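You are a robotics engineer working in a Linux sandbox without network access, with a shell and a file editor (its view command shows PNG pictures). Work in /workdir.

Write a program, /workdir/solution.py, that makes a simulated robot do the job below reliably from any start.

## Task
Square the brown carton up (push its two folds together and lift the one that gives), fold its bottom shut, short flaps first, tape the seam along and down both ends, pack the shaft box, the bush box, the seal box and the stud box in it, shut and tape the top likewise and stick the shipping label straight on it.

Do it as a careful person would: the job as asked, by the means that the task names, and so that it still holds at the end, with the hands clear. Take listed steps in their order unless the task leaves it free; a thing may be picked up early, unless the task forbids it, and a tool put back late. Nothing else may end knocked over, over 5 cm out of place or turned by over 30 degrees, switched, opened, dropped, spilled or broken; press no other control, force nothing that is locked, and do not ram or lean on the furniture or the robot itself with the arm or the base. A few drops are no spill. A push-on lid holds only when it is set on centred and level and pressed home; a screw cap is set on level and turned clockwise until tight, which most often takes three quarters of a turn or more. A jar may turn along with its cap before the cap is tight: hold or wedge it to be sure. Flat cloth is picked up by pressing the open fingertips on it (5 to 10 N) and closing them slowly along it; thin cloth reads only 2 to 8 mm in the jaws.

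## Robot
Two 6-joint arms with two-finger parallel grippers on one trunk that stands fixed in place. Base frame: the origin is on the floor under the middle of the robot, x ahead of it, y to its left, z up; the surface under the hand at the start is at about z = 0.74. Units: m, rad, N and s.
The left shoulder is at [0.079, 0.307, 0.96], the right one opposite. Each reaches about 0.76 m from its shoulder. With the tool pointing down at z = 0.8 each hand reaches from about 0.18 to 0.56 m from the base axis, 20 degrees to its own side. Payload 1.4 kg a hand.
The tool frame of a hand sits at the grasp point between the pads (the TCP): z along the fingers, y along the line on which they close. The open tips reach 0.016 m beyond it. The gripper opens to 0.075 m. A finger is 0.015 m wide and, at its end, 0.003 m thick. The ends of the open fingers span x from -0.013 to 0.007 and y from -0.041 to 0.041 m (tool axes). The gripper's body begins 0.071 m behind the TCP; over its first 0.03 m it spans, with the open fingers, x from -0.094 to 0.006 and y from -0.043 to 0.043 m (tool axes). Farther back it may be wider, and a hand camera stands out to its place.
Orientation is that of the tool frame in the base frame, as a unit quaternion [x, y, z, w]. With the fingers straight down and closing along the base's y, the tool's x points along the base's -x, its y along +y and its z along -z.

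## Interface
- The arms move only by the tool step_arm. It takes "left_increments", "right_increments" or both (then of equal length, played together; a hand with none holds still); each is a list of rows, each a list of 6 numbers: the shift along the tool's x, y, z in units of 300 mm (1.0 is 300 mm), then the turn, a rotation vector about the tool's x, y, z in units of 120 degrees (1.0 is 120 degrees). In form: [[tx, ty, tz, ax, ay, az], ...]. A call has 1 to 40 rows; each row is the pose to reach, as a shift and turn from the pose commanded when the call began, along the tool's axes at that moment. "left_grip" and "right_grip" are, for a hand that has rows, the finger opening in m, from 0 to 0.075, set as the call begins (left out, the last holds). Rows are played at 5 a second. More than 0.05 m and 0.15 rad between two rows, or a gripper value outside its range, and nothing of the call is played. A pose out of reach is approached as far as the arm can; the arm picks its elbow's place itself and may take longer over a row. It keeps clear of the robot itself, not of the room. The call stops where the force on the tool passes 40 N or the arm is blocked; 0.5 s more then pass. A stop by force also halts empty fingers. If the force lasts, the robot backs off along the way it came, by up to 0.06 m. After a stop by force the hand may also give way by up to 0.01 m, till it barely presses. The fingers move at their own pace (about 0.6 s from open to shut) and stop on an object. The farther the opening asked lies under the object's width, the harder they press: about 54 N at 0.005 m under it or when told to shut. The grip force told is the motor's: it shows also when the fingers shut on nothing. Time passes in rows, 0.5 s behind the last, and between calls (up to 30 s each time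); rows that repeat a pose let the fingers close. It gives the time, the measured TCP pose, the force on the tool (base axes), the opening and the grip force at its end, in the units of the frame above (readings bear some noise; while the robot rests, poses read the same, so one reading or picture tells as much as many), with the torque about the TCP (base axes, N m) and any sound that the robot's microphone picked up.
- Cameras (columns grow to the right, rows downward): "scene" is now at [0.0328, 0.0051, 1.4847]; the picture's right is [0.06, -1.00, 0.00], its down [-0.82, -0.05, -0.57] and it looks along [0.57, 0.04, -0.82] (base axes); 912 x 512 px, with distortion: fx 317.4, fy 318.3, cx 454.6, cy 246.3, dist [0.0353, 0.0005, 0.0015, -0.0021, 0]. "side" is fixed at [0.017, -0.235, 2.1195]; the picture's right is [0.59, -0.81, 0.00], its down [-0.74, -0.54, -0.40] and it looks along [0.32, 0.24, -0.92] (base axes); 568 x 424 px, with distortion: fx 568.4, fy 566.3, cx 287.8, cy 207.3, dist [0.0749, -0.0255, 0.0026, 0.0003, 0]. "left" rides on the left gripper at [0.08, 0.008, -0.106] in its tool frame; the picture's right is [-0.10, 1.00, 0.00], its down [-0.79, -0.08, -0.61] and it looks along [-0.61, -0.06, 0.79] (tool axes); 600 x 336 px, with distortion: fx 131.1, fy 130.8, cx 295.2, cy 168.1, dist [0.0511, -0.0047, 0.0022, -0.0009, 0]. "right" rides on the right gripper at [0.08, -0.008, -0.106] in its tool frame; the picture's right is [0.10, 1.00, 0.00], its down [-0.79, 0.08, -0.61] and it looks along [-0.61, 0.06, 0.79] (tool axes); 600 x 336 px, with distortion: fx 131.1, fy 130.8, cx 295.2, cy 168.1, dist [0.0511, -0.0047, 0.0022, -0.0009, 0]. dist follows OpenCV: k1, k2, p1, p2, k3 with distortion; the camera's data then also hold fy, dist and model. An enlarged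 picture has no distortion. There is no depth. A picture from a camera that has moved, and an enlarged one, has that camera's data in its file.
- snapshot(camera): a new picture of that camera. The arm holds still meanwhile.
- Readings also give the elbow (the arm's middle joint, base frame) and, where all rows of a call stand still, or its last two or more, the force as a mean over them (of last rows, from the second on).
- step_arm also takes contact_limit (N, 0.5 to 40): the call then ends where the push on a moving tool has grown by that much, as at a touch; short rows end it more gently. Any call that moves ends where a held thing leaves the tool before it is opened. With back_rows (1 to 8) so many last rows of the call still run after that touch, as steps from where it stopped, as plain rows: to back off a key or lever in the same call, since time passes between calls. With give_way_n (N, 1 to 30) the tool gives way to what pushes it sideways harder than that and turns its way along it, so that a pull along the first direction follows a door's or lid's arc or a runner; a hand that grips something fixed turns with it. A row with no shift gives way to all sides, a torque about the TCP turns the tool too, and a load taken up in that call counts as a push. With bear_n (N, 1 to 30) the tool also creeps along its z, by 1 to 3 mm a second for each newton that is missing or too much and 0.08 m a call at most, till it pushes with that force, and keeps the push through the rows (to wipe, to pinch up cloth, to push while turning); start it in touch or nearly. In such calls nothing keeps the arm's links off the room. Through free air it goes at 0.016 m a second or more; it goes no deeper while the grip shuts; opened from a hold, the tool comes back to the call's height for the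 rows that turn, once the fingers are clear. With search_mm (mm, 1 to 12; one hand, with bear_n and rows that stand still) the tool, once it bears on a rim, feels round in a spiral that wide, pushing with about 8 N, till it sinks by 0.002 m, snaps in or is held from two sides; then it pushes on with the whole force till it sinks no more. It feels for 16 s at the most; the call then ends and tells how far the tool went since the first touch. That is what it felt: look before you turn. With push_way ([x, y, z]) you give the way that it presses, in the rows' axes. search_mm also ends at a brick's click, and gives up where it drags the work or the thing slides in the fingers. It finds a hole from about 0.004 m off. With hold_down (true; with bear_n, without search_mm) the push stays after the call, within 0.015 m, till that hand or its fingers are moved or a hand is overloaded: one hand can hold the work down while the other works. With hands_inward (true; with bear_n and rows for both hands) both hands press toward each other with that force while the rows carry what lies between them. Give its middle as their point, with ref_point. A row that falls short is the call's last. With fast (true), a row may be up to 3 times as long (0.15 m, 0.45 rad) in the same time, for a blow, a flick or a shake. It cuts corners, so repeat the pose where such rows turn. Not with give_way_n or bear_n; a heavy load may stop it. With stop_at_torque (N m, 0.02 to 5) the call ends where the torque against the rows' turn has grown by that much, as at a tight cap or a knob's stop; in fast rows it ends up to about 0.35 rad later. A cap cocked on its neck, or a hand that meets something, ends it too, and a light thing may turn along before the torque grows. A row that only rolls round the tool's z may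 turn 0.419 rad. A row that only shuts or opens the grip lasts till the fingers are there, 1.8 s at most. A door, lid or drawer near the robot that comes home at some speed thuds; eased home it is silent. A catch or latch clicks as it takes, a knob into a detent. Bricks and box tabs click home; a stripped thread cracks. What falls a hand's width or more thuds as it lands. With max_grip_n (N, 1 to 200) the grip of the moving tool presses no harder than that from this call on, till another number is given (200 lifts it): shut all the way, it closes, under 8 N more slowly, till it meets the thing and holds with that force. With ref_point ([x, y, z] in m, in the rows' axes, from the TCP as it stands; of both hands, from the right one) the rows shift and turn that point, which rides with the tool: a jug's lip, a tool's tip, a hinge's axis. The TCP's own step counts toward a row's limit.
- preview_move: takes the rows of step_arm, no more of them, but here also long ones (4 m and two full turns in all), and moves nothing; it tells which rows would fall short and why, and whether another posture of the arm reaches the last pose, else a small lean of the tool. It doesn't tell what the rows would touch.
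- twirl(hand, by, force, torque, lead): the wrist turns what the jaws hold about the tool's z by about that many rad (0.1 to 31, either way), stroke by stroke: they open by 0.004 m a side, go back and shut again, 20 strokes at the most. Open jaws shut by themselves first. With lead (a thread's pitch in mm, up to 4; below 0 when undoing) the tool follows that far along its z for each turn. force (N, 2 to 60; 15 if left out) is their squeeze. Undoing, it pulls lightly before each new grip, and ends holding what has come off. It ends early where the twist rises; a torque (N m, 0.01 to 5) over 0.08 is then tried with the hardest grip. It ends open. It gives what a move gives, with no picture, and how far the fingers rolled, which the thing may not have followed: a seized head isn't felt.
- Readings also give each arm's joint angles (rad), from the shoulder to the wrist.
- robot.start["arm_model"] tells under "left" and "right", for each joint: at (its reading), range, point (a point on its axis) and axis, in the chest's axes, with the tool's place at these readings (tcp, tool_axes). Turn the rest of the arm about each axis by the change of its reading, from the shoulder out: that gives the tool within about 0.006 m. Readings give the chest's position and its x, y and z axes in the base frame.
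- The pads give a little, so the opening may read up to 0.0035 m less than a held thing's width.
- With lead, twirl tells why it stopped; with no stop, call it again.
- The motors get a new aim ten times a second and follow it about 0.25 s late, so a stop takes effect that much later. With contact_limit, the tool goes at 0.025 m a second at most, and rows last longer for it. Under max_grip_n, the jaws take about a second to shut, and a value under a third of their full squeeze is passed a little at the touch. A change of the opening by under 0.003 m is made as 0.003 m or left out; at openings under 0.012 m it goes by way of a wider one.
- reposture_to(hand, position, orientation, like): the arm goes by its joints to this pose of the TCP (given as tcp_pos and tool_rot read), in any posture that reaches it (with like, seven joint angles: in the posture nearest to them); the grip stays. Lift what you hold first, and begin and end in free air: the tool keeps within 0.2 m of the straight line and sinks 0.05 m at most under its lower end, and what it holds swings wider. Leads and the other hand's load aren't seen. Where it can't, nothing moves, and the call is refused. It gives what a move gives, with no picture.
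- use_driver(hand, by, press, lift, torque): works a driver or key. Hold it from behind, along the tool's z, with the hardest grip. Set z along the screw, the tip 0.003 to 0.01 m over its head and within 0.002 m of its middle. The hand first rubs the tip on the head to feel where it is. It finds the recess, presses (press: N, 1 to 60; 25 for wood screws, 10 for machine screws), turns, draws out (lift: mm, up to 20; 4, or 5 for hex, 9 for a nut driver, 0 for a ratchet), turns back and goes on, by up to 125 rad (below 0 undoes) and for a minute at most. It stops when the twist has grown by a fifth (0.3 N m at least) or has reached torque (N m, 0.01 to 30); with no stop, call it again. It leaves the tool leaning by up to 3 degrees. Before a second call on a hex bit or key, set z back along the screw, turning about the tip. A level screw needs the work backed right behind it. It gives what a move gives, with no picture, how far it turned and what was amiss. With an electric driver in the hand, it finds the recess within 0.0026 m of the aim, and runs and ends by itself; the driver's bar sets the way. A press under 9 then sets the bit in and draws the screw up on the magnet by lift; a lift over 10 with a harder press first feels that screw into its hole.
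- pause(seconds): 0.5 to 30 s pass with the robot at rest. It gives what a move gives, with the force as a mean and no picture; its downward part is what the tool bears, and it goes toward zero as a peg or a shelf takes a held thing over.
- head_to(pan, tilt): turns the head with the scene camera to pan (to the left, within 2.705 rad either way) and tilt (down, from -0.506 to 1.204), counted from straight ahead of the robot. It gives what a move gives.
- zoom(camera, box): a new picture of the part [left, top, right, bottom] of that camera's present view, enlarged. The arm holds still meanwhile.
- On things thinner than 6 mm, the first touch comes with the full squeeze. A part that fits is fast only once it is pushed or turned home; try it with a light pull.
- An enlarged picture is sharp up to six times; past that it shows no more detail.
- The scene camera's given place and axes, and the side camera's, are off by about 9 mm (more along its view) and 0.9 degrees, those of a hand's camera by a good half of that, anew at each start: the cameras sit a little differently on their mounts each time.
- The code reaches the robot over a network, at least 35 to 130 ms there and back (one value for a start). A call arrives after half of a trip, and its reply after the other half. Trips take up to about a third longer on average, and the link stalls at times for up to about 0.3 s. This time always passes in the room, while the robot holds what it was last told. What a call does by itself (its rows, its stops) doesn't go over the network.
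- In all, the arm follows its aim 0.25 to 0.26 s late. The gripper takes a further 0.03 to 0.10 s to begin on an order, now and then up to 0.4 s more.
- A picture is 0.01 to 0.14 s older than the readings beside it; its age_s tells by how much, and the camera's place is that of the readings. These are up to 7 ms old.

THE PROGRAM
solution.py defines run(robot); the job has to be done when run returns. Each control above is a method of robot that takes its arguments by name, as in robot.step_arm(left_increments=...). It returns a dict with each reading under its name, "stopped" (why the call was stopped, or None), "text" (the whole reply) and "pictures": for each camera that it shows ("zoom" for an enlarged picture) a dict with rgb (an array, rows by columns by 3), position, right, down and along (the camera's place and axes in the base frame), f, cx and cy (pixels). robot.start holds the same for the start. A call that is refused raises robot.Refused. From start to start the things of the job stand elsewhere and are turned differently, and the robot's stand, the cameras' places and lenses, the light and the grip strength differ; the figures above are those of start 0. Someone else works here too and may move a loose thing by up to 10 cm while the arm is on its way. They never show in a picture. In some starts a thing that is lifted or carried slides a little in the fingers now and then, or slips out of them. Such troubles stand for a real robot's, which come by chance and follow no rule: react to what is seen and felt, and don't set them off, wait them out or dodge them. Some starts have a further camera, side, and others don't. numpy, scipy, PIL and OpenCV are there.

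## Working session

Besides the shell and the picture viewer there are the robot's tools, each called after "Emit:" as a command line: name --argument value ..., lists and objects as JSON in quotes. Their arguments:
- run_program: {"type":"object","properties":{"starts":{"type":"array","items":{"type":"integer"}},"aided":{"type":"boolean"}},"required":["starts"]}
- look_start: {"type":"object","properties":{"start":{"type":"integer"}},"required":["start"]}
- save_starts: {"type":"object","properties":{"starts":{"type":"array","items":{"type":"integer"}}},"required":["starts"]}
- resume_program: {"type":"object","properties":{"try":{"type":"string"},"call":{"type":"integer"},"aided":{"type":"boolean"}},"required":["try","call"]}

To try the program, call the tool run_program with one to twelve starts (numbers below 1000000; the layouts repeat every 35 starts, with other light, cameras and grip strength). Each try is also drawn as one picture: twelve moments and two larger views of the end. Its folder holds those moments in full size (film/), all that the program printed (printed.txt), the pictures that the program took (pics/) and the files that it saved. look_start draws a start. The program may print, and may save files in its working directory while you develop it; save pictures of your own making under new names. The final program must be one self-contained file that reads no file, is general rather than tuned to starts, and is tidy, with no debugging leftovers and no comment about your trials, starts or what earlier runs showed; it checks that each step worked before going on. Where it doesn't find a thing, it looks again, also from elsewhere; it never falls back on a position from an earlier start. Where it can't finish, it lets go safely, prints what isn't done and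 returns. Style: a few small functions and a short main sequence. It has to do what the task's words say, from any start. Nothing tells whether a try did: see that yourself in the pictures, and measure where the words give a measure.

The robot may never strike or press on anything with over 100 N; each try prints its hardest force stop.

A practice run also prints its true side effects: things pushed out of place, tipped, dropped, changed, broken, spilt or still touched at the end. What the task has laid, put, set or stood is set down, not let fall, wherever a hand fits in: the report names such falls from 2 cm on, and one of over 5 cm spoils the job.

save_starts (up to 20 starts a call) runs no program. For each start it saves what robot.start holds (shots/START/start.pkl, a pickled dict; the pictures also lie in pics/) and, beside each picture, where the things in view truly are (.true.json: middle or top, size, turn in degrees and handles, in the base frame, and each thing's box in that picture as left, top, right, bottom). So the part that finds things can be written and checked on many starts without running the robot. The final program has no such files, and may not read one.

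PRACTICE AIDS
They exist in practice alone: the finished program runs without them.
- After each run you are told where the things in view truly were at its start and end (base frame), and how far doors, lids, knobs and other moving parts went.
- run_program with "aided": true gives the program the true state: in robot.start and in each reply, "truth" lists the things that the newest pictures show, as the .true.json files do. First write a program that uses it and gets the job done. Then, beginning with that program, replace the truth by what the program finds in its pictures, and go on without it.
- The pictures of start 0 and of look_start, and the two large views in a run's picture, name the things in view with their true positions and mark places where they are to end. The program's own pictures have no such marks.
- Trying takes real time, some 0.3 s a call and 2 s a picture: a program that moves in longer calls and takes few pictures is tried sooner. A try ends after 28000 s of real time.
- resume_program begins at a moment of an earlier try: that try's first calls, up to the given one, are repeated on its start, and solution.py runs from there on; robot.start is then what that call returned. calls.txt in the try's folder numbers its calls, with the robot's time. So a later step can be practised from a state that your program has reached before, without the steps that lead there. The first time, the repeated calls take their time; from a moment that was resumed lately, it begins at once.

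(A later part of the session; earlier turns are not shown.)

```bash
cd /workdir && cat src/b_rig.py src/c_things.py
```

```text
# ---------------------------------------------------------------- moving

NOTHING = np.zeros((0, 4))
ASIDE = {hand: pose([0.2, 0.63 * SIGN[hand], 1.0], aim(55 * SIGN[hand], 8)) for hand in HANDS}


def increments(steps):
    return np.c_[steps[:, :3, 3] / 0.3, Rotation.from_matrix(steps[:, :3, :3]).as_rotvec() / np.radians(120)].tolist()


class Rig:
    """The robot, with what it was last told and what is known of the room."""

    def __init__(self, robot):
        self.robot, self.now = robot, dict(robot.start)
        self.told = {hand: self.at(hand) for hand in HANDS}
        self.lead = {hand: np.zeros(6) for hand in HANDS}
        self.load = {hand: NOTHING for hand in HANDS}
        self.blocks, self.places, self.holds, self.grasps, self.missed, self.heard = {}, {}, {}, {}, {}, ''
        self.mount, self.grey, self.head, self.adrift, self.shape = np.eye(4), np.zeros(3), None, set(HANDS), None

    def call(self, name, **arguments):
        reply = getattr(self.robot, name)(**arguments)
        self.now.update(reply)
        self.heard += str(reply.get('heard') or '')
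        return reply

    def at(self, hand):
        return pose(self.now[hand + '_tcp_pos'], Rotation.from_quat(self.now[hand + '_tool_rot']).as_matrix())

    def opening(self, hand):
        return self.now[hand + '_opening']

    def force(self, hand, point=None):
        """The hand's push, reckoned from how far it lags behind its command."""
        return force_of(hand, self.at(hand), joints(hand, self.told[hand]) - joints(hand, self.at(hand)), point)

    def play(self, rows, grip=None, **options):
        """Runs the hands through their rows of poses; False if they were stopped."""
        count = max(map(len, rows.values()))
        for first in range(0, count, 40):
            arguments = dict(options)
            for hand, poses in rows.items():
                poses = (poses + poses[-1:] * count)[first:min(count, first + 40)]
                arguments[hand + '_increments'] = increments(np.linalg.inv(self.told[hand]) @ np.array(poses))
                if first == 0 and hand in (grip or {}):
                    arguments[hand + '_grip'] = float(grip[hand])
                self.told[hand] = poses[-1]
            reply = self.call('step_arm', **arguments)
            stopped = reply['stopped'] or any('out of reach' in key for key in reply)
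            if stopped:
                self.told.update({hand: self.at(hand) for hand in rows})
                self.adrift = set(HANDS)
            self.check_holds()
            if stopped:
                row = re.search(r'row (\d+)', reply['stopped'] or '')
                done = first + int(row[1]) - 1 if row else count - 1
                self.rest = reply['stopped'] and {hand: (poses + poses[-1:] * count)[done:count] for hand, poses in rows.items()}
                return False
        return True

    def check_holds(self):
        for hand in self.holds:
            if self.opening(hand) < 0.012:
                self.load[hand] = NOTHING
                raise Slipped(self.holds.pop(hand))

    def insist(self, goals, step, grip=None):
        """A move that goes on where a stop has cut it short, as card that slips along the fingers does."""
        return self.move(goals, step, grip) or any(self.rest and self.move(self.rest, 1.5 * step) for _ in range(3))

    def move(self, goals, step=0.025, grip=None, wait=0, **options):
        """Straight moves through the poses that goals gives for each hand, the hands in step."""
        goals = {hand: [self.told[hand]] + [within(hand, T) for T in np.reshape(poses, (-1, 4, 4))] for hand, poses in goals.items()}
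        rows = {hand: [] for hand in goals}
        for legs in zip(*(zip(poses, poses[1:]) for poses in goals.values())):
            count = int(max(max(d / step, a / min(0.12, 6 * step)) for d, a in (gap(*leg) for leg in legs))) + 1
            for hand, leg in zip(goals, legs):
                rows[hand] += [between(*leg, (i + 1) / count) for i in range(count)]
        return self.play({hand: poses + poses[-1:] * wait for hand, poses in rows.items()}, grip, **options)

    def shift(self, step=0.02, **shifts):
        """Moves hands from where they truly are, which ends any push."""
        self.slacken(*shifts)
        self.move({hand: [self.at(hand), moved(self.at(hand), shift)] for hand, shift in shifts.items()}, step)

    def grip(self, hand, opening, force=200):
        self.play({hand: [self.told[hand]] * (3 if force == 200 else 7)}, {hand: opening}, max_grip_n=force)
        return self.opening(hand)

    def level(self, hand, T):
        """The pose T at the height of what the hand bears on."""
        return moved(T, np.clip(tip_of(self.at(hand))[2] - tip_of(T)[2], -0.02, 0.02) * Z)

    def track(self, goals, cap=8, tries=1, step=0.02, grip=None, push=None):
        """Goes through the poses with the commands leading by the push and by the arms' lag, up to cap newtons more."""
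        for poses in zip(*(np.reshape(poses, (-1, 4, 4)) for poses in goals.values())):
            aims = {hand: within(hand, T) for hand, T in zip(goals, poses)}
            for _ in range(tries):
                self.move({hand: leading(hand, T, self.lead[hand] + lead_for(hand, T, (push or {}).get(hand, 0 * Z))) for hand, T in aims.items()}, step, grip)
                for hand, T in aims.items():
                    lead = self.lead[hand] + joints(hand, T) - joints(hand, self.at(hand))
                    self.lead[hand] = lead * min(1, cap / (np.linalg.norm(force_of(hand, T, lead)) + 1e-9))
                if max(gap(self.at(hand), T)[0] for hand, T in aims.items()) < 0.003:
                    break

    def riding(self, hand, opening=None):
        return np.vstack([hand_balls(self.opening(hand) if opening is None else opening), self.load[hand]])

    def obstacles(self, ignore=()):
        return BODY + [b for name, blocks in self.blocks.items() if name not in ignore for b in blocks]

    def rate(self, hand, poses, ignore=(), opening=0.0, load=NOTHING):
        """Least room to spare over these poses, in m; a tenth of a radian in a joint counts as 0.01, an overlap threefold."""
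        q = np.array([joints(hand, T) for T in np.reshape(poses, (-1, 4, 4))])
        spare = 0.1 * min((q - LOW).min(), (HIGH - q).min())
        if spare < -0.012:
            return spare
        room = clearance(arm_balls(hand, q, np.vstack([hand_balls(opening), load])), self.obstacles(ignore)).min()
        return min(spare, room, 3 * room)

    def anchor(self, hand):
        """Tells the hand where it is, since its command is not known exactly after a stop."""
        T = self.at(hand)
        try:
            self.call('reposture_to', hand=hand, position=T[:3, 3].tolist(), orientation=Rotation.from_matrix(T[:3, :3]).as_quat().tolist(),
                      like=list(self.now[hand + '_joint angles']))
        except self.robot.Refused as refusal:
            log('refused', refusal)
            return
        self.told[hand] = T
        self.adrift.discard(hand)

    def slacken(self, *hands):
        """Forgets the lag that these hands have met with."""
        self.lead.update({hand: np.zeros(6) for hand in hands})

    def allows(self, hand, T):
        """Whether the robot itself lets the hand come to this pose from ahead and above."""
        steps = np.linalg.inv(self.told[hand]) @ np.array([moved(T, [0.1, 0, 0.1]), moved(T, [0.04, 0, 0.04]), T])
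        return "robot's body" not in self.robot.preview_move(**{hand + '_increments': increments(steps)})['text']

    def travel(self, hand, goal, opening=None, step=0.04):
        """Goes round everything to the goal."""
        if gap(within(hand, goal), goal)[1] > 0.35:
            raise Trouble('a place is out of reach')
        goal, other = within(hand, goal), HANDS[hand == 'left']
        others = arm_balls(other, joints(other, self.at(other)), self.riding(other))[0]
        riding = np.vstack([self.riding(hand), self.riding(hand, opening)])
        self.slacken(hand)
        for extra in (0, 0.02, 0.04):
            if hand in self.adrift:
                self.anchor(hand)
            blocks = self.obstacles() + [(T, half + extra) for T, half in BODY]
            q, rows = joints(hand, self.told[hand]), []
            for via in route(q, joints(hand, goal), lambda q: clearance(arm_balls(hand, q, riding), blocks, others + [0, 0, 0, extra])):
                probe = chain(hand, np.linspace(q, via, 21))[1]
                count = int(20 * max(max(d / step, a / 0.13) for d, a in map(gap, probe, probe[1:]))) + 1
                rows += list(chain(hand, np.linspace(q, via, count + 1)[1:])[1]) + [probe[-1]]
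                q = via
            if self.play({hand: rows}, None if opening is None else {hand: opening}) or gap(self.at(hand), goal)[0] < 0.015:
                return
        raise Trouble('an arm was stopped on its way')

    def retire(self, *hands):
        """Takes the hands out of the camera's way, in whichever order they get by each other; False if they were there already."""
        away = [hand for hand in hands or HANDS if gap(self.at(hand), ASIDE[hand])[0] > 0.03]
        try:
            for hand in away:
                self.travel(hand, ASIDE[hand])
        except Trouble:
            for hand in away[::-1]:
                self.travel(hand, ASIDE[hand])
        return bool(away)

    def withdraw(self):
        """Lifts both hands off whatever they touch and takes them aside."""
        for hand in HANDS:
            if self.at(hand)[2, 3] < 0.98:
                self.shift(**{hand: 0.05 * Z})
        self.retire()


def highest(options, score):
    """The highest score among the options, and the first option that has it."""
    return max(((score(option), option) for option in options), key=lambda pair: pair[0], default=(-1, None))


def best(options, score, least=0.002):
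    """The option with the highest score, which must be this high at least."""
    top, choice = highest(options, score)
    if top < least:
        raise Trouble('there is no room for the arms')
    return choice


def apart(left, right):
    """Least distance between the arms while the left hand is at any of its poses and the right one at any of its own."""
    balls = [arm_balls(hand, np.array([joints(hand, T) for T in poses]), hand_balls(0.02)) for hand, poses in zip(HANDS, (left, right))]
    return clearance(balls[0], [], balls[1].reshape(-1, 4)).min()


# ---------------------------------------------------------------- the things

# The carton's frame lies on the table under the middle of its walls, x across it and y along its seam.
LENGTH, WIDTH, DEPTH, FLAP = 0.122, 0.087, 0.0505, 0.086   # half sizes of the walls, and a flap's length
CREASE = {'bottom': FLAP + 2 * DEPTH, 'top': 2 * DEPTH + 0.002}   # height of the long creases with that end up
BOXES = {'shaft box': (0.096, 0.052, 0.05), 'bush box': (0.072, 0.046, 0.034),
         'seal box': (0.056, 0.05, 0.026), 'stud box': (0.084, 0.032, 0.028)}
SHAPES = {name: [([-a / 2, -b / 2, 0], [a / 2, b / 2, c])] for name, (a, b, c) in BOXES.items()}
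SHAPES.update({
    'gun': [([-0.154, -0.03, 0.01], [-0.02, -0.004, 0.048]), ([-0.02, -0.05, 0], [0.096, 0.063, 0.058]),
            ([0.09, -0.064, 0], [0.154, -0.015, 0.058])],
    'feeder': [([-0.087, -0.069, 0], [0.069, 0.069, 0.083])],
    'tipped': [([-0.137, -0.125, 0], [0.137, 0.125, 0.178])]})
for end, height in CREASE.items():
    walls = ([-0.09, -0.125, 0], [0.09, 0.125, height + 0.003])
    SHAPES[end + ' shut'] = [walls]
    SHAPES[end + ' ajar'] = [(walls[0], [0.09, 0.125, height + 0.06])]
    SHAPES[end + ' open'] = SHAPES[end + ' folded'] = [([-0.09, -0.125, 0], [0.09, 0.125, height + FLAP])]

# The gun's frame lies under its middle as it rests on its side, x from the handle toward the roller.
ROLLER, HANDLE = np.array([0.141, -0.05, 0.029]), np.array([-0.05, -0.0168, 0.025])
GUN_BALLS = np.vstack([rod([-0.14, -0.0168, 0.029], [-0.03, -0.0168, 0.029], 0.018, 6),
                       rod([0.141, -0.05, 0.013], [0.141, -0.05, 0.045], 0.0125, 3),
                       rod([0.08, -0.03, 0.013], [0.125, -0.04, 0.013], 0.012, 3)]
                      + [rod([0.04 + 0.033 * np.cos(a), 0.0075 + 0.033 * np.sin(a), 0.024],
                             [0.04 + 0.033 * np.cos(a), 0.0075 + 0.033 * np.sin(a), 0.035], 0.024, 2)
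                         for a in np.arange(8) * np.pi / 4])


def balls_of(name, T=np.eye(4)):
    """Balls that fill the gun or a box, whose frame is T."""
    if name == 'gun':
        balls = GUN_BALLS
    else:
        a, b, c = BOXES[name]
        balls = np.vstack([rod([0.012 - a / 2, y, z], [a / 2 - 0.012, y, z], 0.013, 4)
                           for y in (0.012 - b / 2, b / 2 - 0.012) for z in (0.013, c - 0.012)])
    return np.c_[put(T, balls[:, :3]), balls[:, 3]]


def note(rig, name, T, shape=None):
    """Keeps where a thing is, for the arms to go round it."""
    rig.places[name] = T
    rig.blocks[name] = [block(T, *corners) for corners in SHAPES[shape or name]]
    rig.shape = shape or rig.shape
    return T


def note_tube(rig, C, shear):
    """Keeps where the carton lies on its long wall, opened by this angle."""
    reach = 2 * WIDTH * turn(X, -shear) @ -Y
    rig.places['carton'] = C
    rig.blocks['carton'] = [block(C, [-0.137, min(0, reach[1]) - LENGTH, 0], [0.137, max(0, reach[1]) + LENGTH, max(0.014, reach[2] + 0.005)])]
    return C, shear
```

```bash
cd /workdir && sed -n 1,440p src/d_see.py
```

```text
# ---------------------------------------------------------------- seeing

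# Colours by brightness (against the wood), red over green and green over blue (against grey), all as logarithms.
COLOURS = {
    'grey': lambda bright, red, yellow: np.hypot(red - 0.03, yellow - 0.03) < 0.19,
    'white': lambda bright, red, yellow: (np.hypot(red - 0.03, yellow - 0.03) < 0.19) & (bright > 0.15),
    'black': lambda bright, red, yellow: (bright < -0.75) & (yellow < 0.45) & (red < 0.35),
    'brown': lambda bright, red, yellow: (abs(red - 0.26) < 0.15) & (abs(yellow - 0.43) < 0.22),
    'orange': lambda bright, red, yellow: (red > 0.32) & (yellow > 1.5 * red + 0.03),
    'red': lambda bright, red, yellow: (red > yellow + 0.25) | (red > 0.6) & (red > 0.9 * yellow),
    'reddish': lambda bright, red, yellow: (red > yellow + 0.05) & (red > 0.15),
    'blue': lambda bright, red, yellow: yellow < -0.2,
    'green': lambda bright, red, yellow: (red < -0.15) & (yellow > 0.24),
    'yellow': lambda bright, red, yellow: (red < 0.32) & (yellow > 0.75)}
PLATE = np.array([0.156, 0.409, 0.89])   # the front left corner of the plate that carries the arms


class View:
    """A picture with its camera; grey is how a grey thing looks in it."""

    def __init__(self, picture, error=np.eye(4), grey=(0, 0, 0)):
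        self.eye = pose(picture['position'], np.column_stack([picture[k] for k in ('right', 'down', 'along')])) @ error
        self.focus = np.array([picture['f'], picture.get('fy', picture['f'])])
        self.middle = np.array([picture['cx'], picture['cy']])
        self.lens = np.array(picture.get('dist', np.zeros(5)), float)
        light = np.log(cv2.GaussianBlur(np.float32(picture['rgb']), (0, 0), 1.1) + 2)
        self.tones = np.dstack([light.mean(2), -np.diff(light)]) - np.float32(grey)
        self.size = np.array(light.shape[1::-1])
        brown = self.shows('brown')
        self.tones[..., 0] -= np.percentile(self.tones[brown, 0], 65) if brown.sum() > 500 else np.median(self.tones[..., 0])
        self.hidden = np.zeros_like(brown)

    def shows(self, colour):
        return COLOURS[colour](*np.moveaxis(self.tones, -1, 0))

    def pinkness(self):
        """Above zero on card, below it on wood."""
        return 1.5 * self.tones[..., 1] - self.tones[..., 2] + 0.08

    def pixels(self, points):
        d = (np.asarray(points, float) - self.eye[:3, 3]) @ self.eye[:3, :3]
        x, y = (np.clip(d[..., k] / np.maximum(d[..., 2], 0.02), -3, 3) for k in (0, 1))
        k1, k2, p1, p2, k3 = self.lens
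        r = x * x + y * y
        s = 1 + r * (k1 + r * (k2 + r * k3))
        bent = np.stack([x * s + 2 * p1 * x * y + p2 * (r + 2 * x * x), y * s + p1 * (r + 2 * y * y) + 2 * p2 * x * y], -1)
        return self.middle + self.focus * bent

    def sample(self, image, pixels):
        uv = np.float32(pixels).reshape(-1, pixels.shape[-2], 2)
        values = cv2.remap(np.float32(image), uv, None, cv2.INTER_LINEAR, borderMode=cv2.BORDER_REPLICATE)
        return values.reshape(pixels.shape[:-1] + image.shape[2:])

    def contains(self, pixels):
        return ((pixels > 0) & (pixels < self.size - 1)).all(-1)

    def plan(self, mask, z, step=0.004):
        """A mask of the picture laid on a level plane, and where each of its cells lies."""
        points = np.stack(np.meshgrid(np.arange(0.1, 1.05, step), np.arange(-0.85, 0.85, step), z, indexing='ij'), -1)[:, :, 0]
        pixels = self.pixels(points)
        return (self.sample(mask, pixels) > 0.5) & self.contains(pixels), points

    def cover(self, faces, shrink=1):
        """The pixels that these four-sided faces fill, in a picture that many times smaller."""
        mask = np.zeros(-(-self.size[::-1] // shrink), np.uint8)
        for corners in np.int32(np.round(16 * self.pixels(faces) / shrink)):
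            cv2.fillConvexPoly(mask, corners, 1, shift=4)
        return mask.view(bool)

    def shade(self, balls):
        """The pixels that these balls fill."""
        mask = np.zeros(self.size[::-1], np.uint8)
        depths = (balls[:, :3] - self.eye[:3, 3]) @ self.eye[:3, 2]
        for centre, radius in zip(self.pixels(balls[:, :3]), self.focus[0] * (balls[:, 3] + 0.018) / np.maximum(depths, 0.05)):
            cv2.circle(mask, tuple(map(int, centre)), int(radius), 1, -1)
        return mask.view(bool)


def look(rig, point=None, radius=None):
    """A new head picture, enlarged round the point if one is given."""
    if point is None:
        rig.wide = rig.call('snapshot', camera='scene')['pictures']['scene']
        return head_view(rig, rig.wide)
    wide = View(rig.wide, rig.mount)
    half = min(wide.size[1] / 2, wide.focus[1] * radius / np.linalg.norm(point - wide.eye[:3, 3])) * wide.size / wide.size[1]
    middle = np.clip(wide.pixels(point), half, wide.size - half)
    box = [int(round(v)) for v in (*(middle - half), *(middle + half))]
    return head_view(rig, rig.call('zoom', camera='scene', box=box)['pictures']['zoom'])


def head_view(rig, picture):
    """A picture of the head camera, with what the robot and its loads hide in it."""
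    view = View(picture, rig.mount, rig.grey)
    view.hidden = view.cover(face(PLATE * [1, -1, 1] + 0.004 * X, -0.15 * X, 2 * PLATE[1] * Y)[None])
    for hand in HANDS:
        balls = arm_balls(hand, joints(hand, rig.at(hand)), rig.riding(hand))[0]
        dull = view.shows('grey') | view.shows('black')
        view.hidden |= dull & (view.shade(np.vstack([balls[:10], np.r_[shoulder(hand), 0.07]])) | view.shade(balls[10:]) & ~view.shows('white'))
        if len(rig.load[hand]):
            view.hidden |= view.shade(balls[-len(rig.load[hand]):]) & ~view.shows('brown')
    view.hidden = ndimage.binary_dilation(view.hidden, iterations=2)
    return view


def hand_view(rig, hand):
    """A new picture of a hand's camera, whose colour cast is told by the wood and the card in it."""
    picture = rig.call('snapshot', camera=hand)['pictures'][hand]
    view = View(picture)
    view = View(picture, grey=(np.median(view.tones[view.shows('brown')], 0) - [0, 0.27, 0.48]) * [0, 1, 1] if view.shows('brown').any() else 0 * Z)
    view.hidden = (view.shows('grey') | view.shows('black')) & ~view.shows('white')
    return view


def patches(mask, least=1):
    """The connected parts of a mask, the largest first."""
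    labels, _ = ndimage.label(mask)
    sizes = np.bincount(labels.ravel())
    return [labels == i for i in np.argsort(-sizes) if i and sizes[i] >= least]


# ---------------------------------------------------------------- fitting shapes to pictures

def face(corner, a, b):
    return np.add(corner, [0 * a, a, a + b, b])


def cuboid(low, high):
    a, b, c = np.diag(np.subtract(high, low))
    return np.array([face(low + c, a, b), face(low, a, c), face(low, b, c), face(low + b, a, c), face(low + a, b, c)])


def disc(centre, radius):
    rim = np.array([centre + radius * turn(Z, a) @ X for a in range(0, 361, 30)])
    return np.array([[centre, *rim[k:k + 3]] for k in range(0, 12, 2)])


def placed(shape, values):
    """The faces of a shape; the values are its x, y and yaw, and then those that bend it."""
    return put(flat(*values[:3]), shape(*values[3:]))


def climb(score, values, steps, rounds=4):
    """The values with the highest score near these, and that score."""
    values = np.array(values, float)
    top = score(values)
    moves = [sign * move for move in np.diag(steps) if move.any() for sign in (1, -1)]
    for scale in 0.5 ** np.arange(rounds):
        for _ in range(10):
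            before = top
            for move in moves:
                trial = score(values + scale * move)
                if trial > top:
                    top, values = trial, values + scale * move
            if top == before:
                break
    return top, values


def fit_outline(view, signs, shape, starts, steps):
    """Lays a shape over the pixels that speak for it (signs above 0) and off those that speak against it."""
    small = cv2.blur(signs, (2, 2))[::2, ::2]

    def score(values):
        return small[view.cover(placed(shape, values), 2)].sum()

    starts = sorted(starts, key=score, reverse=True)[:6]
    rough = max((climb(score, values, steps, 3) for values in starts), key=lambda pair: pair[0])[1]
    return climb(score, rough, np.divide(steps, 4), 3)[1]


def agreement(view, signs, faces):
    """How well the picture bears out these faces (1 at best), and the share of them that it shows."""
    inside = view.cover(faces)
    rim = ndimage.binary_dilation(inside, iterations=12) & ~ndimage.binary_dilation(inside, iterations=3)
    known = abs(signs[inside]).sum() + 1
    spilt = np.maximum(signs[rim], 0).sum() / (abs(signs[rim]).sum() + 1)
    shown = view.contains(view.pixels(faces)).mean() * (1 - view.hidden[inside].sum() / (inside.sum() + 1))
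    return signs[inside].sum() / known - spilt, shown


def edge_pieces(faces, count=6):
    """The sides of the faces, each cut into pieces, as pairs of points."""
    shares = (np.arange(count)[:, None] + [0.1, 0.9]) / count
    return (faces[:, :, None, None] + shares[..., None] * (np.roll(faces, -1, 1) - faces)[:, :, None, None]).reshape(-1, 2, 3)


def in_sight(view, pieces, faces):
    """Which pieces of edge neither the faces nor the arms hide."""
    eye, points = view.eye[:3, 3], pieces.reshape(-1, 3)
    frames = np.stack([faces[:, 1] - faces[:, 0], faces[:, 3] - faces[:, 0]], -1)
    inverses = np.linalg.inv(np.concatenate([frames, unit_rows(np.cross(frames[..., 0], frames[..., 1]))[..., None]], -1))
    start = np.einsum('fij,fj->fi', inverses, eye - faces[:, 0])[:, None]
    way = np.einsum('fij,nj->fni', inverses, points - eye)
    share = -start[..., 2] / (way[..., 2] + 1e-12)
    met = (start + share[..., None] * way)[..., :2]
    behind = ((share < 0.997) & (abs(met - 0.5) < 0.5).all(-1)).any(0).reshape(-1, 2).any(1)
    pixels = view.pixels(pieces)
    covered = view.sample(cv2.dilate(np.uint8(view.hidden), np.ones((13, 13))), pixels).any(1)
    return ~behind & ~covered & view.contains(pixels).all(1)


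def unit_rows(vectors):
    return vectors / (np.linalg.norm(vectors, axis=-1, keepdims=True) + 1e-12)


def contrasts(view, pixels, reach):
    """For pieces of edge: their normals, and how sharp an edge lies at each whole pixel within reach beside them."""
    normals = unit_rows((pixels[:, 1] - pixels[:, 0]) @ [[0, 1], [-1, 0]])
    along = np.linspace(pixels[:, 0], pixels[:, 1], 12, axis=1)
    across = np.arange(-reach - 1, reach + 2)[:, None, None] * normals[:, None, None]
    profiles = view.sample(view.tones, along[:, None] + across).mean(2) * [1, 2, 2]
    return normals, np.linalg.norm(profiles[:, 2:] - profiles[:, :-2], axis=-1)


def edge_marks(view, faces, weights=1):
    """The weighted lengths of the pieces of edge that should show of these faces, and how sharp each of them is."""
    pieces = edge_pieces(faces)
    weights = in_sight(view, pieces, faces) * weights
    pixels = view.pixels(pieces[weights > 0])
    sharp = contrasts(view, pixels, 2)[1].max(1) if len(pixels) else np.zeros(0)
    return weights[weights > 0] * np.linalg.norm(pixels[:, 1] - pixels[:, 0], axis=1), sharp


def sharpness(view, faces, weights=1):
    lengths, sharp = edge_marks(view, faces, weights)
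    return lengths @ (sharp / (sharp + 0.2) - 0.3)


def fit_edges(view, shape, values, spread, reach=22):
    """Moves a shape, by about this spread, so that most of its edges come to lie on sharp ones in the picture."""
    faces = placed(shape, values)
    seen = in_sight(view, edge_pieces(faces), faces)
    if seen.sum() < 6:
        return values
    pixels = view.pixels(edge_pieces(faces)[seen])
    normals, sharp = contrasts(view, pixels, reach)
    marks = sharp / (sharp + 0.12) * np.linalg.norm(pixels[:, 1] - pixels[:, 0], axis=1)[:, None] / 40
    slopes = np.array([((view.pixels(edge_pieces(placed(shape, values + move))[seen]) - pixels).mean(1) * normals).sum(1) for move in np.diag(spread)])
    chance, kept = np.random.default_rng(0), np.zeros((1, len(values)))
    for width in np.geomspace(1.2, 0.04, 12):
        guesses = chance.choice(kept, 600) + chance.normal(0, width, (600, len(values))) * (chance.random((600, len(values))) < 0.6)
        offsets = np.clip(np.int32(guesses @ slopes + reach + 0.5), 0, 2 * reach)
        scores = ndimage.gaussian_filter1d(marks, 0.8 + 1.5 * width, axis=1)[np.arange(len(marks)), offsets].sum(1)
        kept = guesses[np.argsort(0.25 * (guesses ** 2).sum(1) - scores)[:20]]
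    return values + kept.mean(0) * spread


Sighting = namedtuple('Sighting', 'quality place bends')


class Looks:
    """What a thing looks like: its shape, which may bend in these ways, and the signs that a picture gives of it.

    A good fit is believed at once, a fair one only if more looks give no better."""

    def __init__(self, shape, signs, radius, bends=((),), steps=(), refine=None, good=0.72, fair=0.52, period=180):
        self.shape, self.signs, self.radius, self.bends, self.refine = shape, signs, radius, bends, refine
        self.steps, self.good, self.fair, self.period = np.r_[0.07 * radius, 0.07 * radius, 8, steps], good, fair, period
        self.middle = shape(*bends[0]).mean((0, 1))

    def match(self, view, place, share=0.75, yaws=(0,)):
        """The best fit near this place; it counts for nothing unless the picture shows that share of the thing."""
        view.eye[2, 3] += TABLE - place[2, 3]
        signs = np.float32(self.signs(view))
        turned = [place @ pose(self.middle, turn(Z, yaw)) @ pose(-self.middle) for yaw in yaws]
        values = fit_outline(view, signs, self.shape, [np.r_[T[:2, 3], yaw_of(T), bend] for T in turned for bend in self.bends], self.steps)
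        if self.refine:
            values = self.refine(view, signs, self.shape, values)
        quality, shown = agreement(view, signs, placed(self.shape, values))
        if self.refine:
            lengths, sharp = edge_marks(view, placed(self.shape, values))
            quality = 0.3 * quality + 0.7 * lengths @ (sharp > 0.07) / (lengths.sum() + 1)
        log('   match', values, round(quality, 2), round(shown, 2), keep_match(self, view, values, quality, shown))
        return Sighting(quality * (shown > share), flat(*values[:3], place[2, 3]), values[3:])

    def check(self, rig, place, *options):
        return self.match(look(rig, put(place, self.middle), self.radius), place, *options)

    def likely_places(self, view, z):
        """The places at this height that look most like the thing, the best first."""
        mask, points = view.plan(self.signs(view) > 0.5, z + self.middle[2])
        faces = self.shape(*self.bends[0]) - self.middle
        half, scores = int(np.linalg.norm(faces[..., :2], axis=-1).max() / 0.004) + 5, 0
        for yaw in range(0, self.period, 15):
            inside = np.zeros((2 * half + 1,) * 2, np.uint8)
            for corners in put(flat(0, 0, yaw), faces)[..., 1::-1]:
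                cv2.fillConvexPoly(inside, np.int32(np.round(half + corners / 0.004)), 1)
            kernel = 2.0 * inside - cv2.dilate(inside, np.ones((7, 7)))
            scores = np.maximum(scores, cv2.filter2D(np.float32(mask), -1, kernel, borderType=cv2.BORDER_CONSTANT))
        least = max(6, 0.1 * scores.max())
        while scores.max() > least:
            point = points[np.unravel_index(scores.argmax(), scores.shape)]
            scores[np.linalg.norm(points - point, axis=-1) < 0.6 * self.radius] = 0
            yield point

    def sightings(self, rig, name, guess, z):
        """Looks where the thing should be, then again with the arms aside, then all over the table, then with the head turned."""
        if guess is not None:
            yield self.check(rig, guess)
            for hand in sorted(HANDS, key=lambda hand: gap(rig.at(hand), guess)[0]):
                if rig.retire(hand):
                    yield self.check(rig, guess)
        others = [b for other in ('gun', 'leaflet') if other != name for b in rig.blocks.get(other, ())]
        about = pose(R=np.eye(3) if guess is None else guess[:3, :3]) @ pose(-self.middle)
        for pan in (0, 0.3, -0.3):
            view = turn_head(rig, pan)
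            for height in sorted({z, z if guess is None else guess[2, 3]}, reverse=True):
                points = [p for p in self.likely_places(view, height) if clearance(np.r_[p, 0][None, None], others)[0] > 0.01]
                for point in points[:3]:
                    yield self.check(rig, moved(about, point), 0.5, range(10 - self.period // 2, self.period // 2, 20))

    def search(self, rig, name, guess=None, z=TABLE):
        """The thing's place and how it is bent; the more looks it takes, the less good the best of them need be."""
        found = Sighting(0, None, ())
        for count, sighting in enumerate(self.sightings(rig, name, guess, z)):
            found = max(found, sighting, key=lambda fit: fit.quality)
            if found.quality > max(self.fair, self.good - 0.05 * count):
                break
        if rig.head[0]:
            turn_head(rig, 0)
        if found.quality < self.fair:
            raise Trouble(f'the {name} is not to be seen as it should be')
        return found.place, found.bends


def turn_head(rig, pan, tilt=1.05):
    if rig.head != (pan, tilt):
        rig.head = pan, tilt
        rig.call('head_to', pan=pan, tilt=tilt)
    return look(rig)


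# ---------------------------------------------------------------- finding the things

def hulls(mask):
    """The mask with each of its parts filled up to be convex."""
    filled = np.uint8(mask)
    for part in cv2.findContours(filled, cv2.RETR_EXTERNAL, cv2.CHAIN_APPROX_SIMPLE)[0]:
        cv2.fillConvexPoly(filled, cv2.convexHull(part), 1)
    return filled.view(bool)


def signs_of(colour, against, fill=ndimage.binary_fill_holes):
    """Pixels of the colour, and what they enclose, speak for a thing."""
    def signs(view):
        own = fill(ndimage.binary_closing(view.shows(colour), iterations=2))
        return np.where(own, 1.0, -1.0 * np.any([view.shows(other) for other in against], 0)) * ~view.hidden

    return signs


def card_signs(view):
    return np.where(view.shows('brown'), np.clip(view.pinkness() / 0.025, -1, 1), -1.0 * view.shows('grey')) * ~view.hidden * (view.tones[..., 0] > -1.6)


def gun_shape():
    """Its red hub and handle."""
    return np.vstack([disc(np.array([0.037, 0.009, 0.053]), 0.038), cuboid(np.array([-0.15, -0.028, 0.016]), [-0.021, -0.007, 0.041])])


def label_shape():
    return face([-0.057, -0.038, 0], 0.114 * X, 0.076 * Y)[None]


def tube_shape(near):
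    """The carton on its long wall; its near end reaches so far."""
    def faces(shear):
        corner, depth, length = np.array([-near, -LENGTH, 0.003]), (near + DEPTH + FLAP) * X, 2 * LENGTH * Y
        side = 2 * WIDTH * turn(X, -shear) @ -Y + 0.004 * Z
        return np.array([face(corner, depth, length), face(corner + side, depth, length), face(corner, depth, side), face(corner + length, depth, side)])

    return faces


def skewed(degrees):
    return np.eye(3) + np.radians(degrees) * np.outer(X, Y)


def upright_shape(end):
    """The standing carton: its four flaps, then its four walls."""
    def faces(skew, *angles):
        flaps, walls = [], []
        for way, angle in zip((Y, -Y, X, -X), angles):
            along, inward = np.cross(Z, way), np.sin(np.radians(angle)) * -way + np.cos(np.radians(angle)) * Z
            half, foot = along * [WIDTH, LENGTH, 0], way * [WIDTH, LENGTH, 0]
            hinge = foot + (CREASE[end] - 0.0035 * abs(way[1])) * Z + 0.002 * np.cross(along, inward)
            flaps.append(face(hinge - half + 0.002 * along, 2 * half - 0.004 * along, FLAP * inward))
            walls.append(face(foot + 0.0015 * (way - along) - half, 2 * half + 0.003 * along, CREASE[end] * Z))
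        return np.array(flaps + walls) @ skewed(skew)

    return faces


def shut_shape(end):
    return lambda skew: cuboid(np.array([-WIDTH - 0.0015, -LENGTH - 0.0015, 0]), [WIDTH + 0.0015, LENGTH + 0.0015, CREASE[end] + 0.002]) @ skewed(skew)


def refine_walls(view, signs, shape, values, bends=(3,)):
    """Fits the edges from several beginnings, since shadows and the leaflet can lead the outline astray."""
    spread, given = np.r_[0.007, 0.007, 2.5, bends], values[3:]
    for _ in range(2):
        starts = [np.r_[values[:3] + move, given] for move in np.vstack([np.zeros(3), np.diag([0.016, 0.016, 7]), -np.diag([0.016, 0.016, 7])])]
        values = max((fit_edges(view, shape, start, spread) for start in starts), key=lambda fit: sharpness(view, placed(shape, fit)))
    return values


def refine_tube(view, signs, shape, values):
    """Tries other shears that leave the upper wall in place, since the outline tells little of the shear."""
    def sheared(shear):
        shift = 2 * WIDTH * (np.cos(np.radians(shear)) - np.cos(np.radians(values[3]))) * turn(Z, values[2]) @ Y
        return fit_edges(view, shape, np.r_[values[:3] + shift, shear], spread)

    spread = np.array([0.006, 0.006, 2, 3.5])
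    fits = map(sheared, {max(2, round(values[3]) + more) for more in range(-21, 29, 7)})
    return fit_edges(view, shape, max(fits, key=lambda fit: sharpness(view, placed(shape, fit)) - 100 * (fit[3] < -2)), spread)


def refine_upright(view, signs, shape, values):
    """Finds each flap's angle by where its edges show, the free one above all, and fits all edges."""
    def score(k, angle):
        faces = placed(shape, np.r_[values[:4 + k], angle, values[5 + k:]])
        weights = np.kron(np.eye(8)[k], np.repeat([0, 0.3, 1, 0.3], 6))
        return sharpness(view, faces, weights) + 0.12 * small[view.cover(faces, 2)].sum() - 0.05 * abs(angle - values[4 + k])

    small = cv2.blur(signs, (2, 2))[::2, ::2]
    values = refine_walls(view, signs, shape, values, (3, 0.1, 0.1, 4, 4))
    for _ in range(2):
        for k in (3, 2, 0, 1):
            values[4 + k] = max(np.arange(-12, 93 if k > 1 else 120, 3), key=lambda angle: score(k, angle))
        values = fit_edges(view, shape, values, np.array([0.005, 0.005, 2, 3, 4, 4, 4, 4]))
    return values


BOX_COLOURS = dict(zip(BOXES, ('blue', 'green', 'yellow', 'red')))
LOOKS = {name: Looks(lambda name=name: cuboid(*np.array(SHAPES[name][0])), signs_of(colour, ('brown', 'orange', *BOX_COLOURS.values()), hulls), 0.13, fair=0.62)
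         for name, colour in BOX_COLOURS.items()}
LOOKS.update({
    'gun': Looks(gun_shape, signs_of('red', ('brown', 'orange', 'grey')), 0.18, period=360),
```

```bash
cd /workdir && sed -n 440,649p src/d_see.py; cat dev/ed.py; cat /tmp/hp.py; cat /tmp/sv.py
```

```text
    'gun': Looks(gun_shape, signs_of('red', ('brown', 'orange', 'grey')), 0.18, period=360),
    'label': Looks(label_shape, signs_of('white', ('brown', 'orange', 'black', 'grey')), 0.125),
    'tube': Looks(tube_shape(DEPTH + FLAP), card_signs, 0.27, [(2,), (25,), (55,), (90,)], [6], refine_tube, 0.66),
    'tipped': Looks(tube_shape(DEPTH + 0.004), card_signs, 0.25, [(90,)], [0], refine_walls)})
for end in CREASE:
    LOOKS[end + ' open'] = Looks(upright_shape(end), card_signs, 0.25, [(skew, 0, 0, 0, 0) for skew in ((0, -14, 14) if end == 'bottom' else (0,))],
                                 [0] * 5, partial(refine_walls, bends=(3,) * 5), 0.62)
    LOOKS[end + ' folded'] = LOOKS[end + ' ajar'] = Looks(
        upright_shape(end), card_signs, 0.25, [(0, 60, 60, 0, 0), (0, 95, 95, 0, 0), (0, 90, 90, 0, 27), (0, 90, 90, 53, 53)], [0] * 5, refine_upright, 0.62)
    LOOKS[end + ' shut'] = Looks(shut_shape(end), card_signs, 0.25, [(0,)], [0], refine_walls)


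def plate_edges(view):
    """Pieces of the plate's edge that the retired arms leave in sight, and how sharp an edge, and the first one outward, is beside them."""
    front, side, z = PLATE
    corners = np.array([[-0.07, -side, z], [front, -side, z], [front, side, z], [-0.07, side, z]])
    pieces = edge_pieces(corners[None], 24)[:72]
    pieces = pieces[view.contains(view.pixels(pieces) + [0, 6]).all(1) & (abs(pieces[:, :, 0] - 0.06) > 0.066).all(1)]
    normals, sharp = contrasts(view, view.pixels(pieces), 32)
    sharp = np.minimum(sharp, 0.25)
    return pieces.mean(1), normals, sharp, sharp - np.pad(np.maximum.accumulate(sharp, 1), ((0, 0), (4, 0)))[:, :-4]


def calibrate(rig, views):
    """Finds how the head camera sits on its mount, from the edges of the robot's own plate."""
    def mount(u):
        return pose(u[:3] * [0.006, 0.006, 0.011], Rotation.from_rotvec(0.009 * u[3:]).as_matrix())

    def offsets(u):
        return np.concatenate([((view.pixels(put(view.eye @ np.linalg.inv(mount(u)) @ np.linalg.inv(view.eye), points)) - view.pixels(points)) * normals).sum(1)
                               for view, (points, normals, _, _) in zip(views, edges)])

    edges = [plate_edges(view) for view in views]
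    sharp, first = (np.vstack([edge[k] for edge in edges]) for k in (2, 3))
    slopes, places, u = np.array([offsets(step) for step in np.eye(6)]), np.arange(-32, 33), np.zeros(6)
    for blur in (3, 2, 1.3, 1):
        guesses = u + np.random.default_rng(0).normal(0, 0.15 * blur ** 2, (8000, 6))
        marks = ndimage.gaussian_filter1d(np.clip(first, 0, 0.08), blur, axis=1)
        u = guesses[(marks[np.arange(len(marks)), np.clip(np.int32(np.round(guesses @ slopes)) + 32, 0, 64)].sum(1) - 0.01 * (guesses ** 2).sum(1)).argmax()]
    for reach in (3, 2):
        window = sharp * (abs(places - offsets(u)[:, None]) <= reach)
        peak = window ** 2 * (window > 0.6 * window.max(1, keepdims=True))
        found, weights = peak @ places / (peak.sum(1) + 1e-9), np.clip(window.max(1) / 0.05 - 0.3, 0, 1)
        u = least_squares(lambda v: np.r_[2 * np.arctan(1.5 * weights * (offsets(v) - found)), v], u).x
    log('mount', u, np.sort(abs(offsets(u) - found))[::8], keep_plate(edges, found, weights))
    rig.mount = mount(u)


def balance(rig):
    """Finds the head camera's colour cast from the grey plate and the flat carton, which is the pinkest of what is brown."""
    view = View(rig.wide)
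    rig.grey = np.median(view.tones[view.cover(face([0.05, -0.15, PLATE[2]], 0.07 * X, 0.3 * Y)[None])], 0) * [0, 1, 1]
    view = View(rig.wide, grey=rig.grey)
    rig.grey[2] -= np.percentile(cv2.blur(view.pinkness(), (5, 5))[cv2.erode(np.uint8(view.shows('brown')), np.ones((7, 7))) > 0], 92) - 0.028


def find_table(rig, view):
    """The table's edges and the leaflet that stands on it."""
    wood, points = view.plan(view.shows('brown'), TABLE)
    top = points[patches(ndimage.binary_opening(wood, iterations=2))[0]]
    edge = np.percentile(top[:, 0], 0.3) + 0.012
    right, left = np.percentile(top[top[:, 0] < edge + 0.4, 1], [0.2, 99.8])
    rig.table = block(pose(), [edge, right, -2], [edge + 0.7, left, 0])
    rig.blocks['table'] = [block(pose(), [edge - 0.02, right, 0.6], [1.2, left, TABLE])]
    pale = view.plan(view.shows('white') & ~view.hidden, TABLE)[0] & (points[..., 0] > edge + 0.35)
    pale = ndimage.binary_fill_holes(ndimage.binary_closing(pale, iterations=3))
    for sheet in patches(ndimage.binary_opening(pale, np.ones((3, 40))), 1000)[:1]:
        foot = np.percentile(points[sheet, 0], 1)
        low, high = np.percentile(points[sheet & (points[..., 0] < foot + 0.06), 1], [1, 99])
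        rig.blocks['leaflet'] = [block(pose([foot - 0.005, 0, TABLE], turn(Y, 12)), [0, low - 0.01, 0], [0.12, high + 0.01, 0.29])]
        log('leaflet', round(foot, 3), round(low, 3), round(high, 3))
    log('table', round(edge, 3), round(right, 3), round(left, 3))


def find(rig, name):
    """Where the gun or a box lies."""
    return note(rig, name, LOOKS[name].search(rig, name, rig.places.get(name))[0])


def has_moved(rig, hand, name):
    """Whether the camera of the hand that is about to take a thing misses it at a place where it had not missed it before."""
    place, before = rig.places[name], rig.missed.get(name)
    found = LOOKS[name].match(hand_view(rig, hand), place, 0.1)
    if found.quality > 0.4 and gap(found.place, place)[0] < 0.028 or before is not None and gap(before, place)[0] < 0.012:
        return False
    rig.missed[name] = place
    return True


def find_label(rig):
    """Where the label lies on its feeder; its free end is the one toward the robot."""
    F = rig.places['label'] = LOOKS['label'].search(rig, 'label', rig.places.get('label'), TABLE + 0.075)[0]
    note(rig, 'feeder', moved(F, 0.026 * F[:3, 0] - 0.075 * Z))
    return F


def label_waits(rig):
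    """Whether the label is still on its feeder."""
    try:
        return gap(LOOKS['label'].search(rig, 'label', rig.places['label'], TABLE + 0.075)[0], rig.places['label'])[0] < 0.13
    except Trouble:
        return False


def find_tube(rig):
    """Where the carton lies on its long wall, and how far it is opened."""
    C, (shear,) = LOOKS['tube'].search(rig, 'carton', rig.places.get('carton'))
    return note_tube(rig, C, shear)


def find_carton(rig, shape=None):
    """Where the squared carton is, which must be in this shape or else in its last; its skew and how its flaps stand are kept too."""
    C, bends = LOOKS[shape or rig.shape].search(rig, 'carton', rig.places['carton'])
    rig.skew, rig.flaps = bends[0], dict(zip(('left', 'right', 'far', 'near'), bends[1:]))
    return note(rig, 'carton', C, shape or rig.shape)


def find_held_carton(rig, shape):
    """Where the carton is while a hand holds it; if too little of it shows, where it was last seen."""
    found = LOOKS[shape].check(rig, rig.places['carton'], 0.3)
    return note(rig, 'carton', found.place if found.quality > 0.65 else rig.places['carton'], shape)


def find_roller(rig, guess, least):
    """Two ways across the line of sight to the middle of the gun's roller, and a point on that line; None if its black end is hidden."""
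    R, view = (rig.at('right') @ np.linalg.inv(TAPING_GRASP))[:3, :3], look(rig, guess, 0.11)
    end = view.cover(put(pose(guess, R), np.vstack([disc(up * Z, 0.012) for up in (0.0245, 0.027)])))
    ring = ndimage.binary_dilation(end, iterations=9) & ~ndimage.binary_dilation(end, iterations=3)
    box = ndimage.find_objects(np.uint8(ring))[0]

    def share(mask, where):
        return cv2.matchTemplate(np.float32(mask), np.float32(where[box] / where.sum()), cv2.TM_CCORR)

    black = view.shows('black')
    scores = (share(black, end) - share(black, ring)) * (share(view.shows('brown') | view.shows('orange'), ring) > 0.3)
    shifts = np.stack(np.meshgrid(np.arange(scores.shape[1]) - box[1].start, np.arange(scores.shape[0]) - box[0].start), -1)
    shifts = shifts / view.focus * ((guess - view.eye[:3, 3]) @ view.eye[:3, 2])
    scores = cv2.GaussianBlur(scores, (0, 0), 1.5) * (np.linalg.norm(shifts, axis=-1) < 0.038)
    point = guess + view.eye[:3, :2] @ shifts[np.unravel_index(scores.argmax(), scores.shape)]
    log('   roller', scores.max().round(2), ((point - guess) * 1000).round())
    return (axes(point - view.eye[:3, 3], Z).T[:2], point) if scores.max() > least else None


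def taped_share(view, C, start, stop):
    """The share of a line on the carton along which tape is seen."""
    pixels = view.pixels(put(C, np.linspace(start, stop, 40)[None]))
    return (view.sample(view.shows('orange'), pixels) > 0.5).sum() / ((view.sample(view.hidden, pixels) < 0.5).sum() + 0.1)


def is_taped(rig, end):
    """Whether tape is seen all along the seam and well down the end that faces the camera."""
    C, top = find_carton(rig, end + ' shut'), CREASE[end] + 0.003
    view = look(rig, put(C, top * Z), 0.17)
    shares = taped_share(view, C, [0, -0.112, top], [0, 0.112, top]), taped_share(view, C, [0, LENGTH + 0.002, top - 0.012], [0, LENGTH + 0.002, top - 0.037])
    log('taped shares', shares)
    return shares[0] > 0.9 and shares[1] > 0.7


def stands_up(rig):
    """Whether the untaped carton looks more as if it stood than as if it lay."""
    C = rig.places['carton']
    view = look(rig, put(C, 0.09 * Z), 0.27)
    return LOOKS['bottom open'].match(view, C, 0.3).quality > LOOKS['tube'].match(view, C, 0.3).quality


def how_it_lies(rig):
    """Which way up the carton is once its bottom is taped; where the tape is seen tells."""
    seams = [('tipped', [-DEPTH - 0.005, 0, WIDTH]), ('bottom shut', [0, 0, CREASE['bottom'] + 0.003])]
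    for _ in range(2):
        view = look(rig, put(rig.places['carton'], 0.09 * Z), 0.27)
        for shape, seam in seams[:1 if rig.shape == 'top open' else 2]:
            if taped_share(view, LOOKS[shape].match(view, rig.places['carton'], 0.3).place, seam - 0.1 * Y, seam + 0.1 * Y) > 0.75:
                return shape
        if not rig.retire():
            break
    return 'top open'


def is_packed(rig, C, name):
    """Whether the left hand's camera, or else the head's, sees the box inside the carton."""
    def sees(view):
        inner = view.cover(put(C, face([-0.075, -0.11, BOXES[name][2]], 0.15 * X, 0.22 * Y))[None])
        inner &= view.cover(put(C, face([-WIDTH, -LENGTH, CREASE['top'] + FLAP], 2 * WIDTH * X, 2 * LENGTH * Y))[None])
        return (inner & view.shows(colour)).sum() > least

    colour, least = ('reddish', 60) if name == 'stud box' else (BOX_COLOURS[name], 25)
    return sees(hand_view(rig, 'left')) or sees(look(rig, put(C, 0.05 * Z), 0.2))


def find_laid_label(rig, P):
    """Where the label lies on the carton, about at the place P; None if it is not seen there."""
    found = LOOKS['label'].check(rig, P, 0.4)
    return found.place if found.quality > 0.4 else None


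def survey(rig):
    """Takes the arms aside and finds everything."""
    rig.blocks['table'] = [block(pose(), [0.15, -1, 0.6], [1.2, 1, TABLE + 0.08])]
    rig.retire()
    turn_head(rig, 0, 1.2)
    steep = rig.wide
    turn_head(rig, 0)
    balance(rig)
    calibrate(rig, [head_view(rig, steep), head_view(rig, rig.wide)])
    find_table(rig, head_view(rig, rig.wide))
    find_tube(rig)
    find_label(rig)
    for name in ('gun', *BOXES):
        find(rig, name)
    rig.places['gun home'] = rig.places['gun']
K, B, T, S, J = (f'/workdir/src/{n}.py' for n in ('a_kin', 'b_rig', 'c_things', 'd_see', 'e_job'))
def sub(f, a, b):
    s = open(f).read(); assert s.count(a) == 1, (a, s.count(a)); open(f, 'w').write(s.replace(a, b))
def cut(f, start, stop, new=''):
    s = open(f).read(); assert s.count(start) == 1, (start, s.count(start)); i = s.index(start); k = s.index(stop, i + len(start)) if stop else len(s)
    open(f, 'w').write(s[:i] + new + s[k:])
import glob,re,numpy as np
for d in sorted(glob.glob('/workdir/runs/08[347]_start*')):
    last=None; st=[]
    for l in open(d+'/t.txt'):
        L=re.search(r'L\[(-?\d+), (-?\d+), (-?\d+)\]F\[(-?\d+)',l)
        if 'track<swing_to' in l: last=(int(L[1]),int(L[3]),int(L[4]))
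        if 'hold_down<bring_gun' in l and 'travel' not in l:
            e='t' if ',79' in l.replace(' ','')[:70].split('/')[0][-5:] else 'b'
            g=lambda k: int((re.search(k+r'=(-?\d+)',l) or [0,0])[1])
            far,near=(g('bbf'),g('fbf')) if e=='b' else (g('ftf'),g('btf'))
            o=int(re.search(r'\]o(\d+)',l)[1]); st.append((far,near,int(L[1]),int(L[3])-(189.5 if e=='b' else 106.5),o))
            if 'track<' not in l:
                es=[]
                for far,near,x,up,o in st:
                    if 55<far<88 and 55<near<88:
                        a,b=1/np.tan(np.radians(far)),1/np.tan(np.radians(near))
                        es.append(((87-o/2)*(a-b))/(a+b)-x)
                if last: print(d[-12:],e,'pinch err',np.sign(last[0])*88-last[0],'z',last[1],'hold err',np.round(es),[s[:2] for s in st[1:4]])
                st=[]; last=None
exec(open('/workdir/dev/vl.py').read())
K=float(sys.argv[1])
def card_signs(view):
    pink = view.pinkness() + K * np.maximum(0, -view.tones[..., 0] - 0.45)
    return np.where(view.shows('brown'), np.clip(pink / 0.025, -1, 1), -1.0 * view.shows('grey')) * ~view.hidden * (view.tones[..., 0] > -1.6)
for k,L in LOOKS.items():
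    if k in('tube','tipped') or k.split()[0] in CREASE: L.signs=card_signs
rng=np.random.default_rng(0); out=[]
for run in sorted(r for r in RUNS if r[:3] in('084','087')):
    cs=[c for c in cases(run) if c[0].startswith('fit') and (c[0][4:] in('tube','tipped') or c[0].split()[1] in CREASE)]
    for i,c in enumerate(cs):
        name=c[0][4:]; f=true_tube(c[3]); d=rng.normal(0,1,3)
        if not f or not (c[5][1]<0.78 or i%9==0): continue
        C=flat(*f['c'][:2],np.degrees(np.arctan2(-f['l'][0],f['l'][1])))
        if (abs(f['a'][2])>0.95)==(name in('tube','tipped')): continue
        if name.startswith('bottom') != (f['c'][2]>0.85) and name not in('tube','tipped'): continue
        if name=='tube': C=C@pose([0,0.087*np.cos(np.radians(f['s'])),0])
        r=Replay(); r.use(c); r.mount,r.grey=c[6]; v=head_view(r,c[2])
        if np.linalg.norm(v.pixels(put(C,LOOKS[name].middle))-v.size/2)>120: continue
        s=LOOKS[name].match(v,C@flat(0.008*d[0],0.008*d[1],2*d[2],0),0.3)
        out.append((run,c[1],name,round(gap(s.place,C)[0]*1000),round(wrap(yaw_of(s.place)-yaw_of(C),180),1),round(s.quality,2)))
pickle.dump(out,open(f'/tmp/sv{K}.pk','wb'))
```

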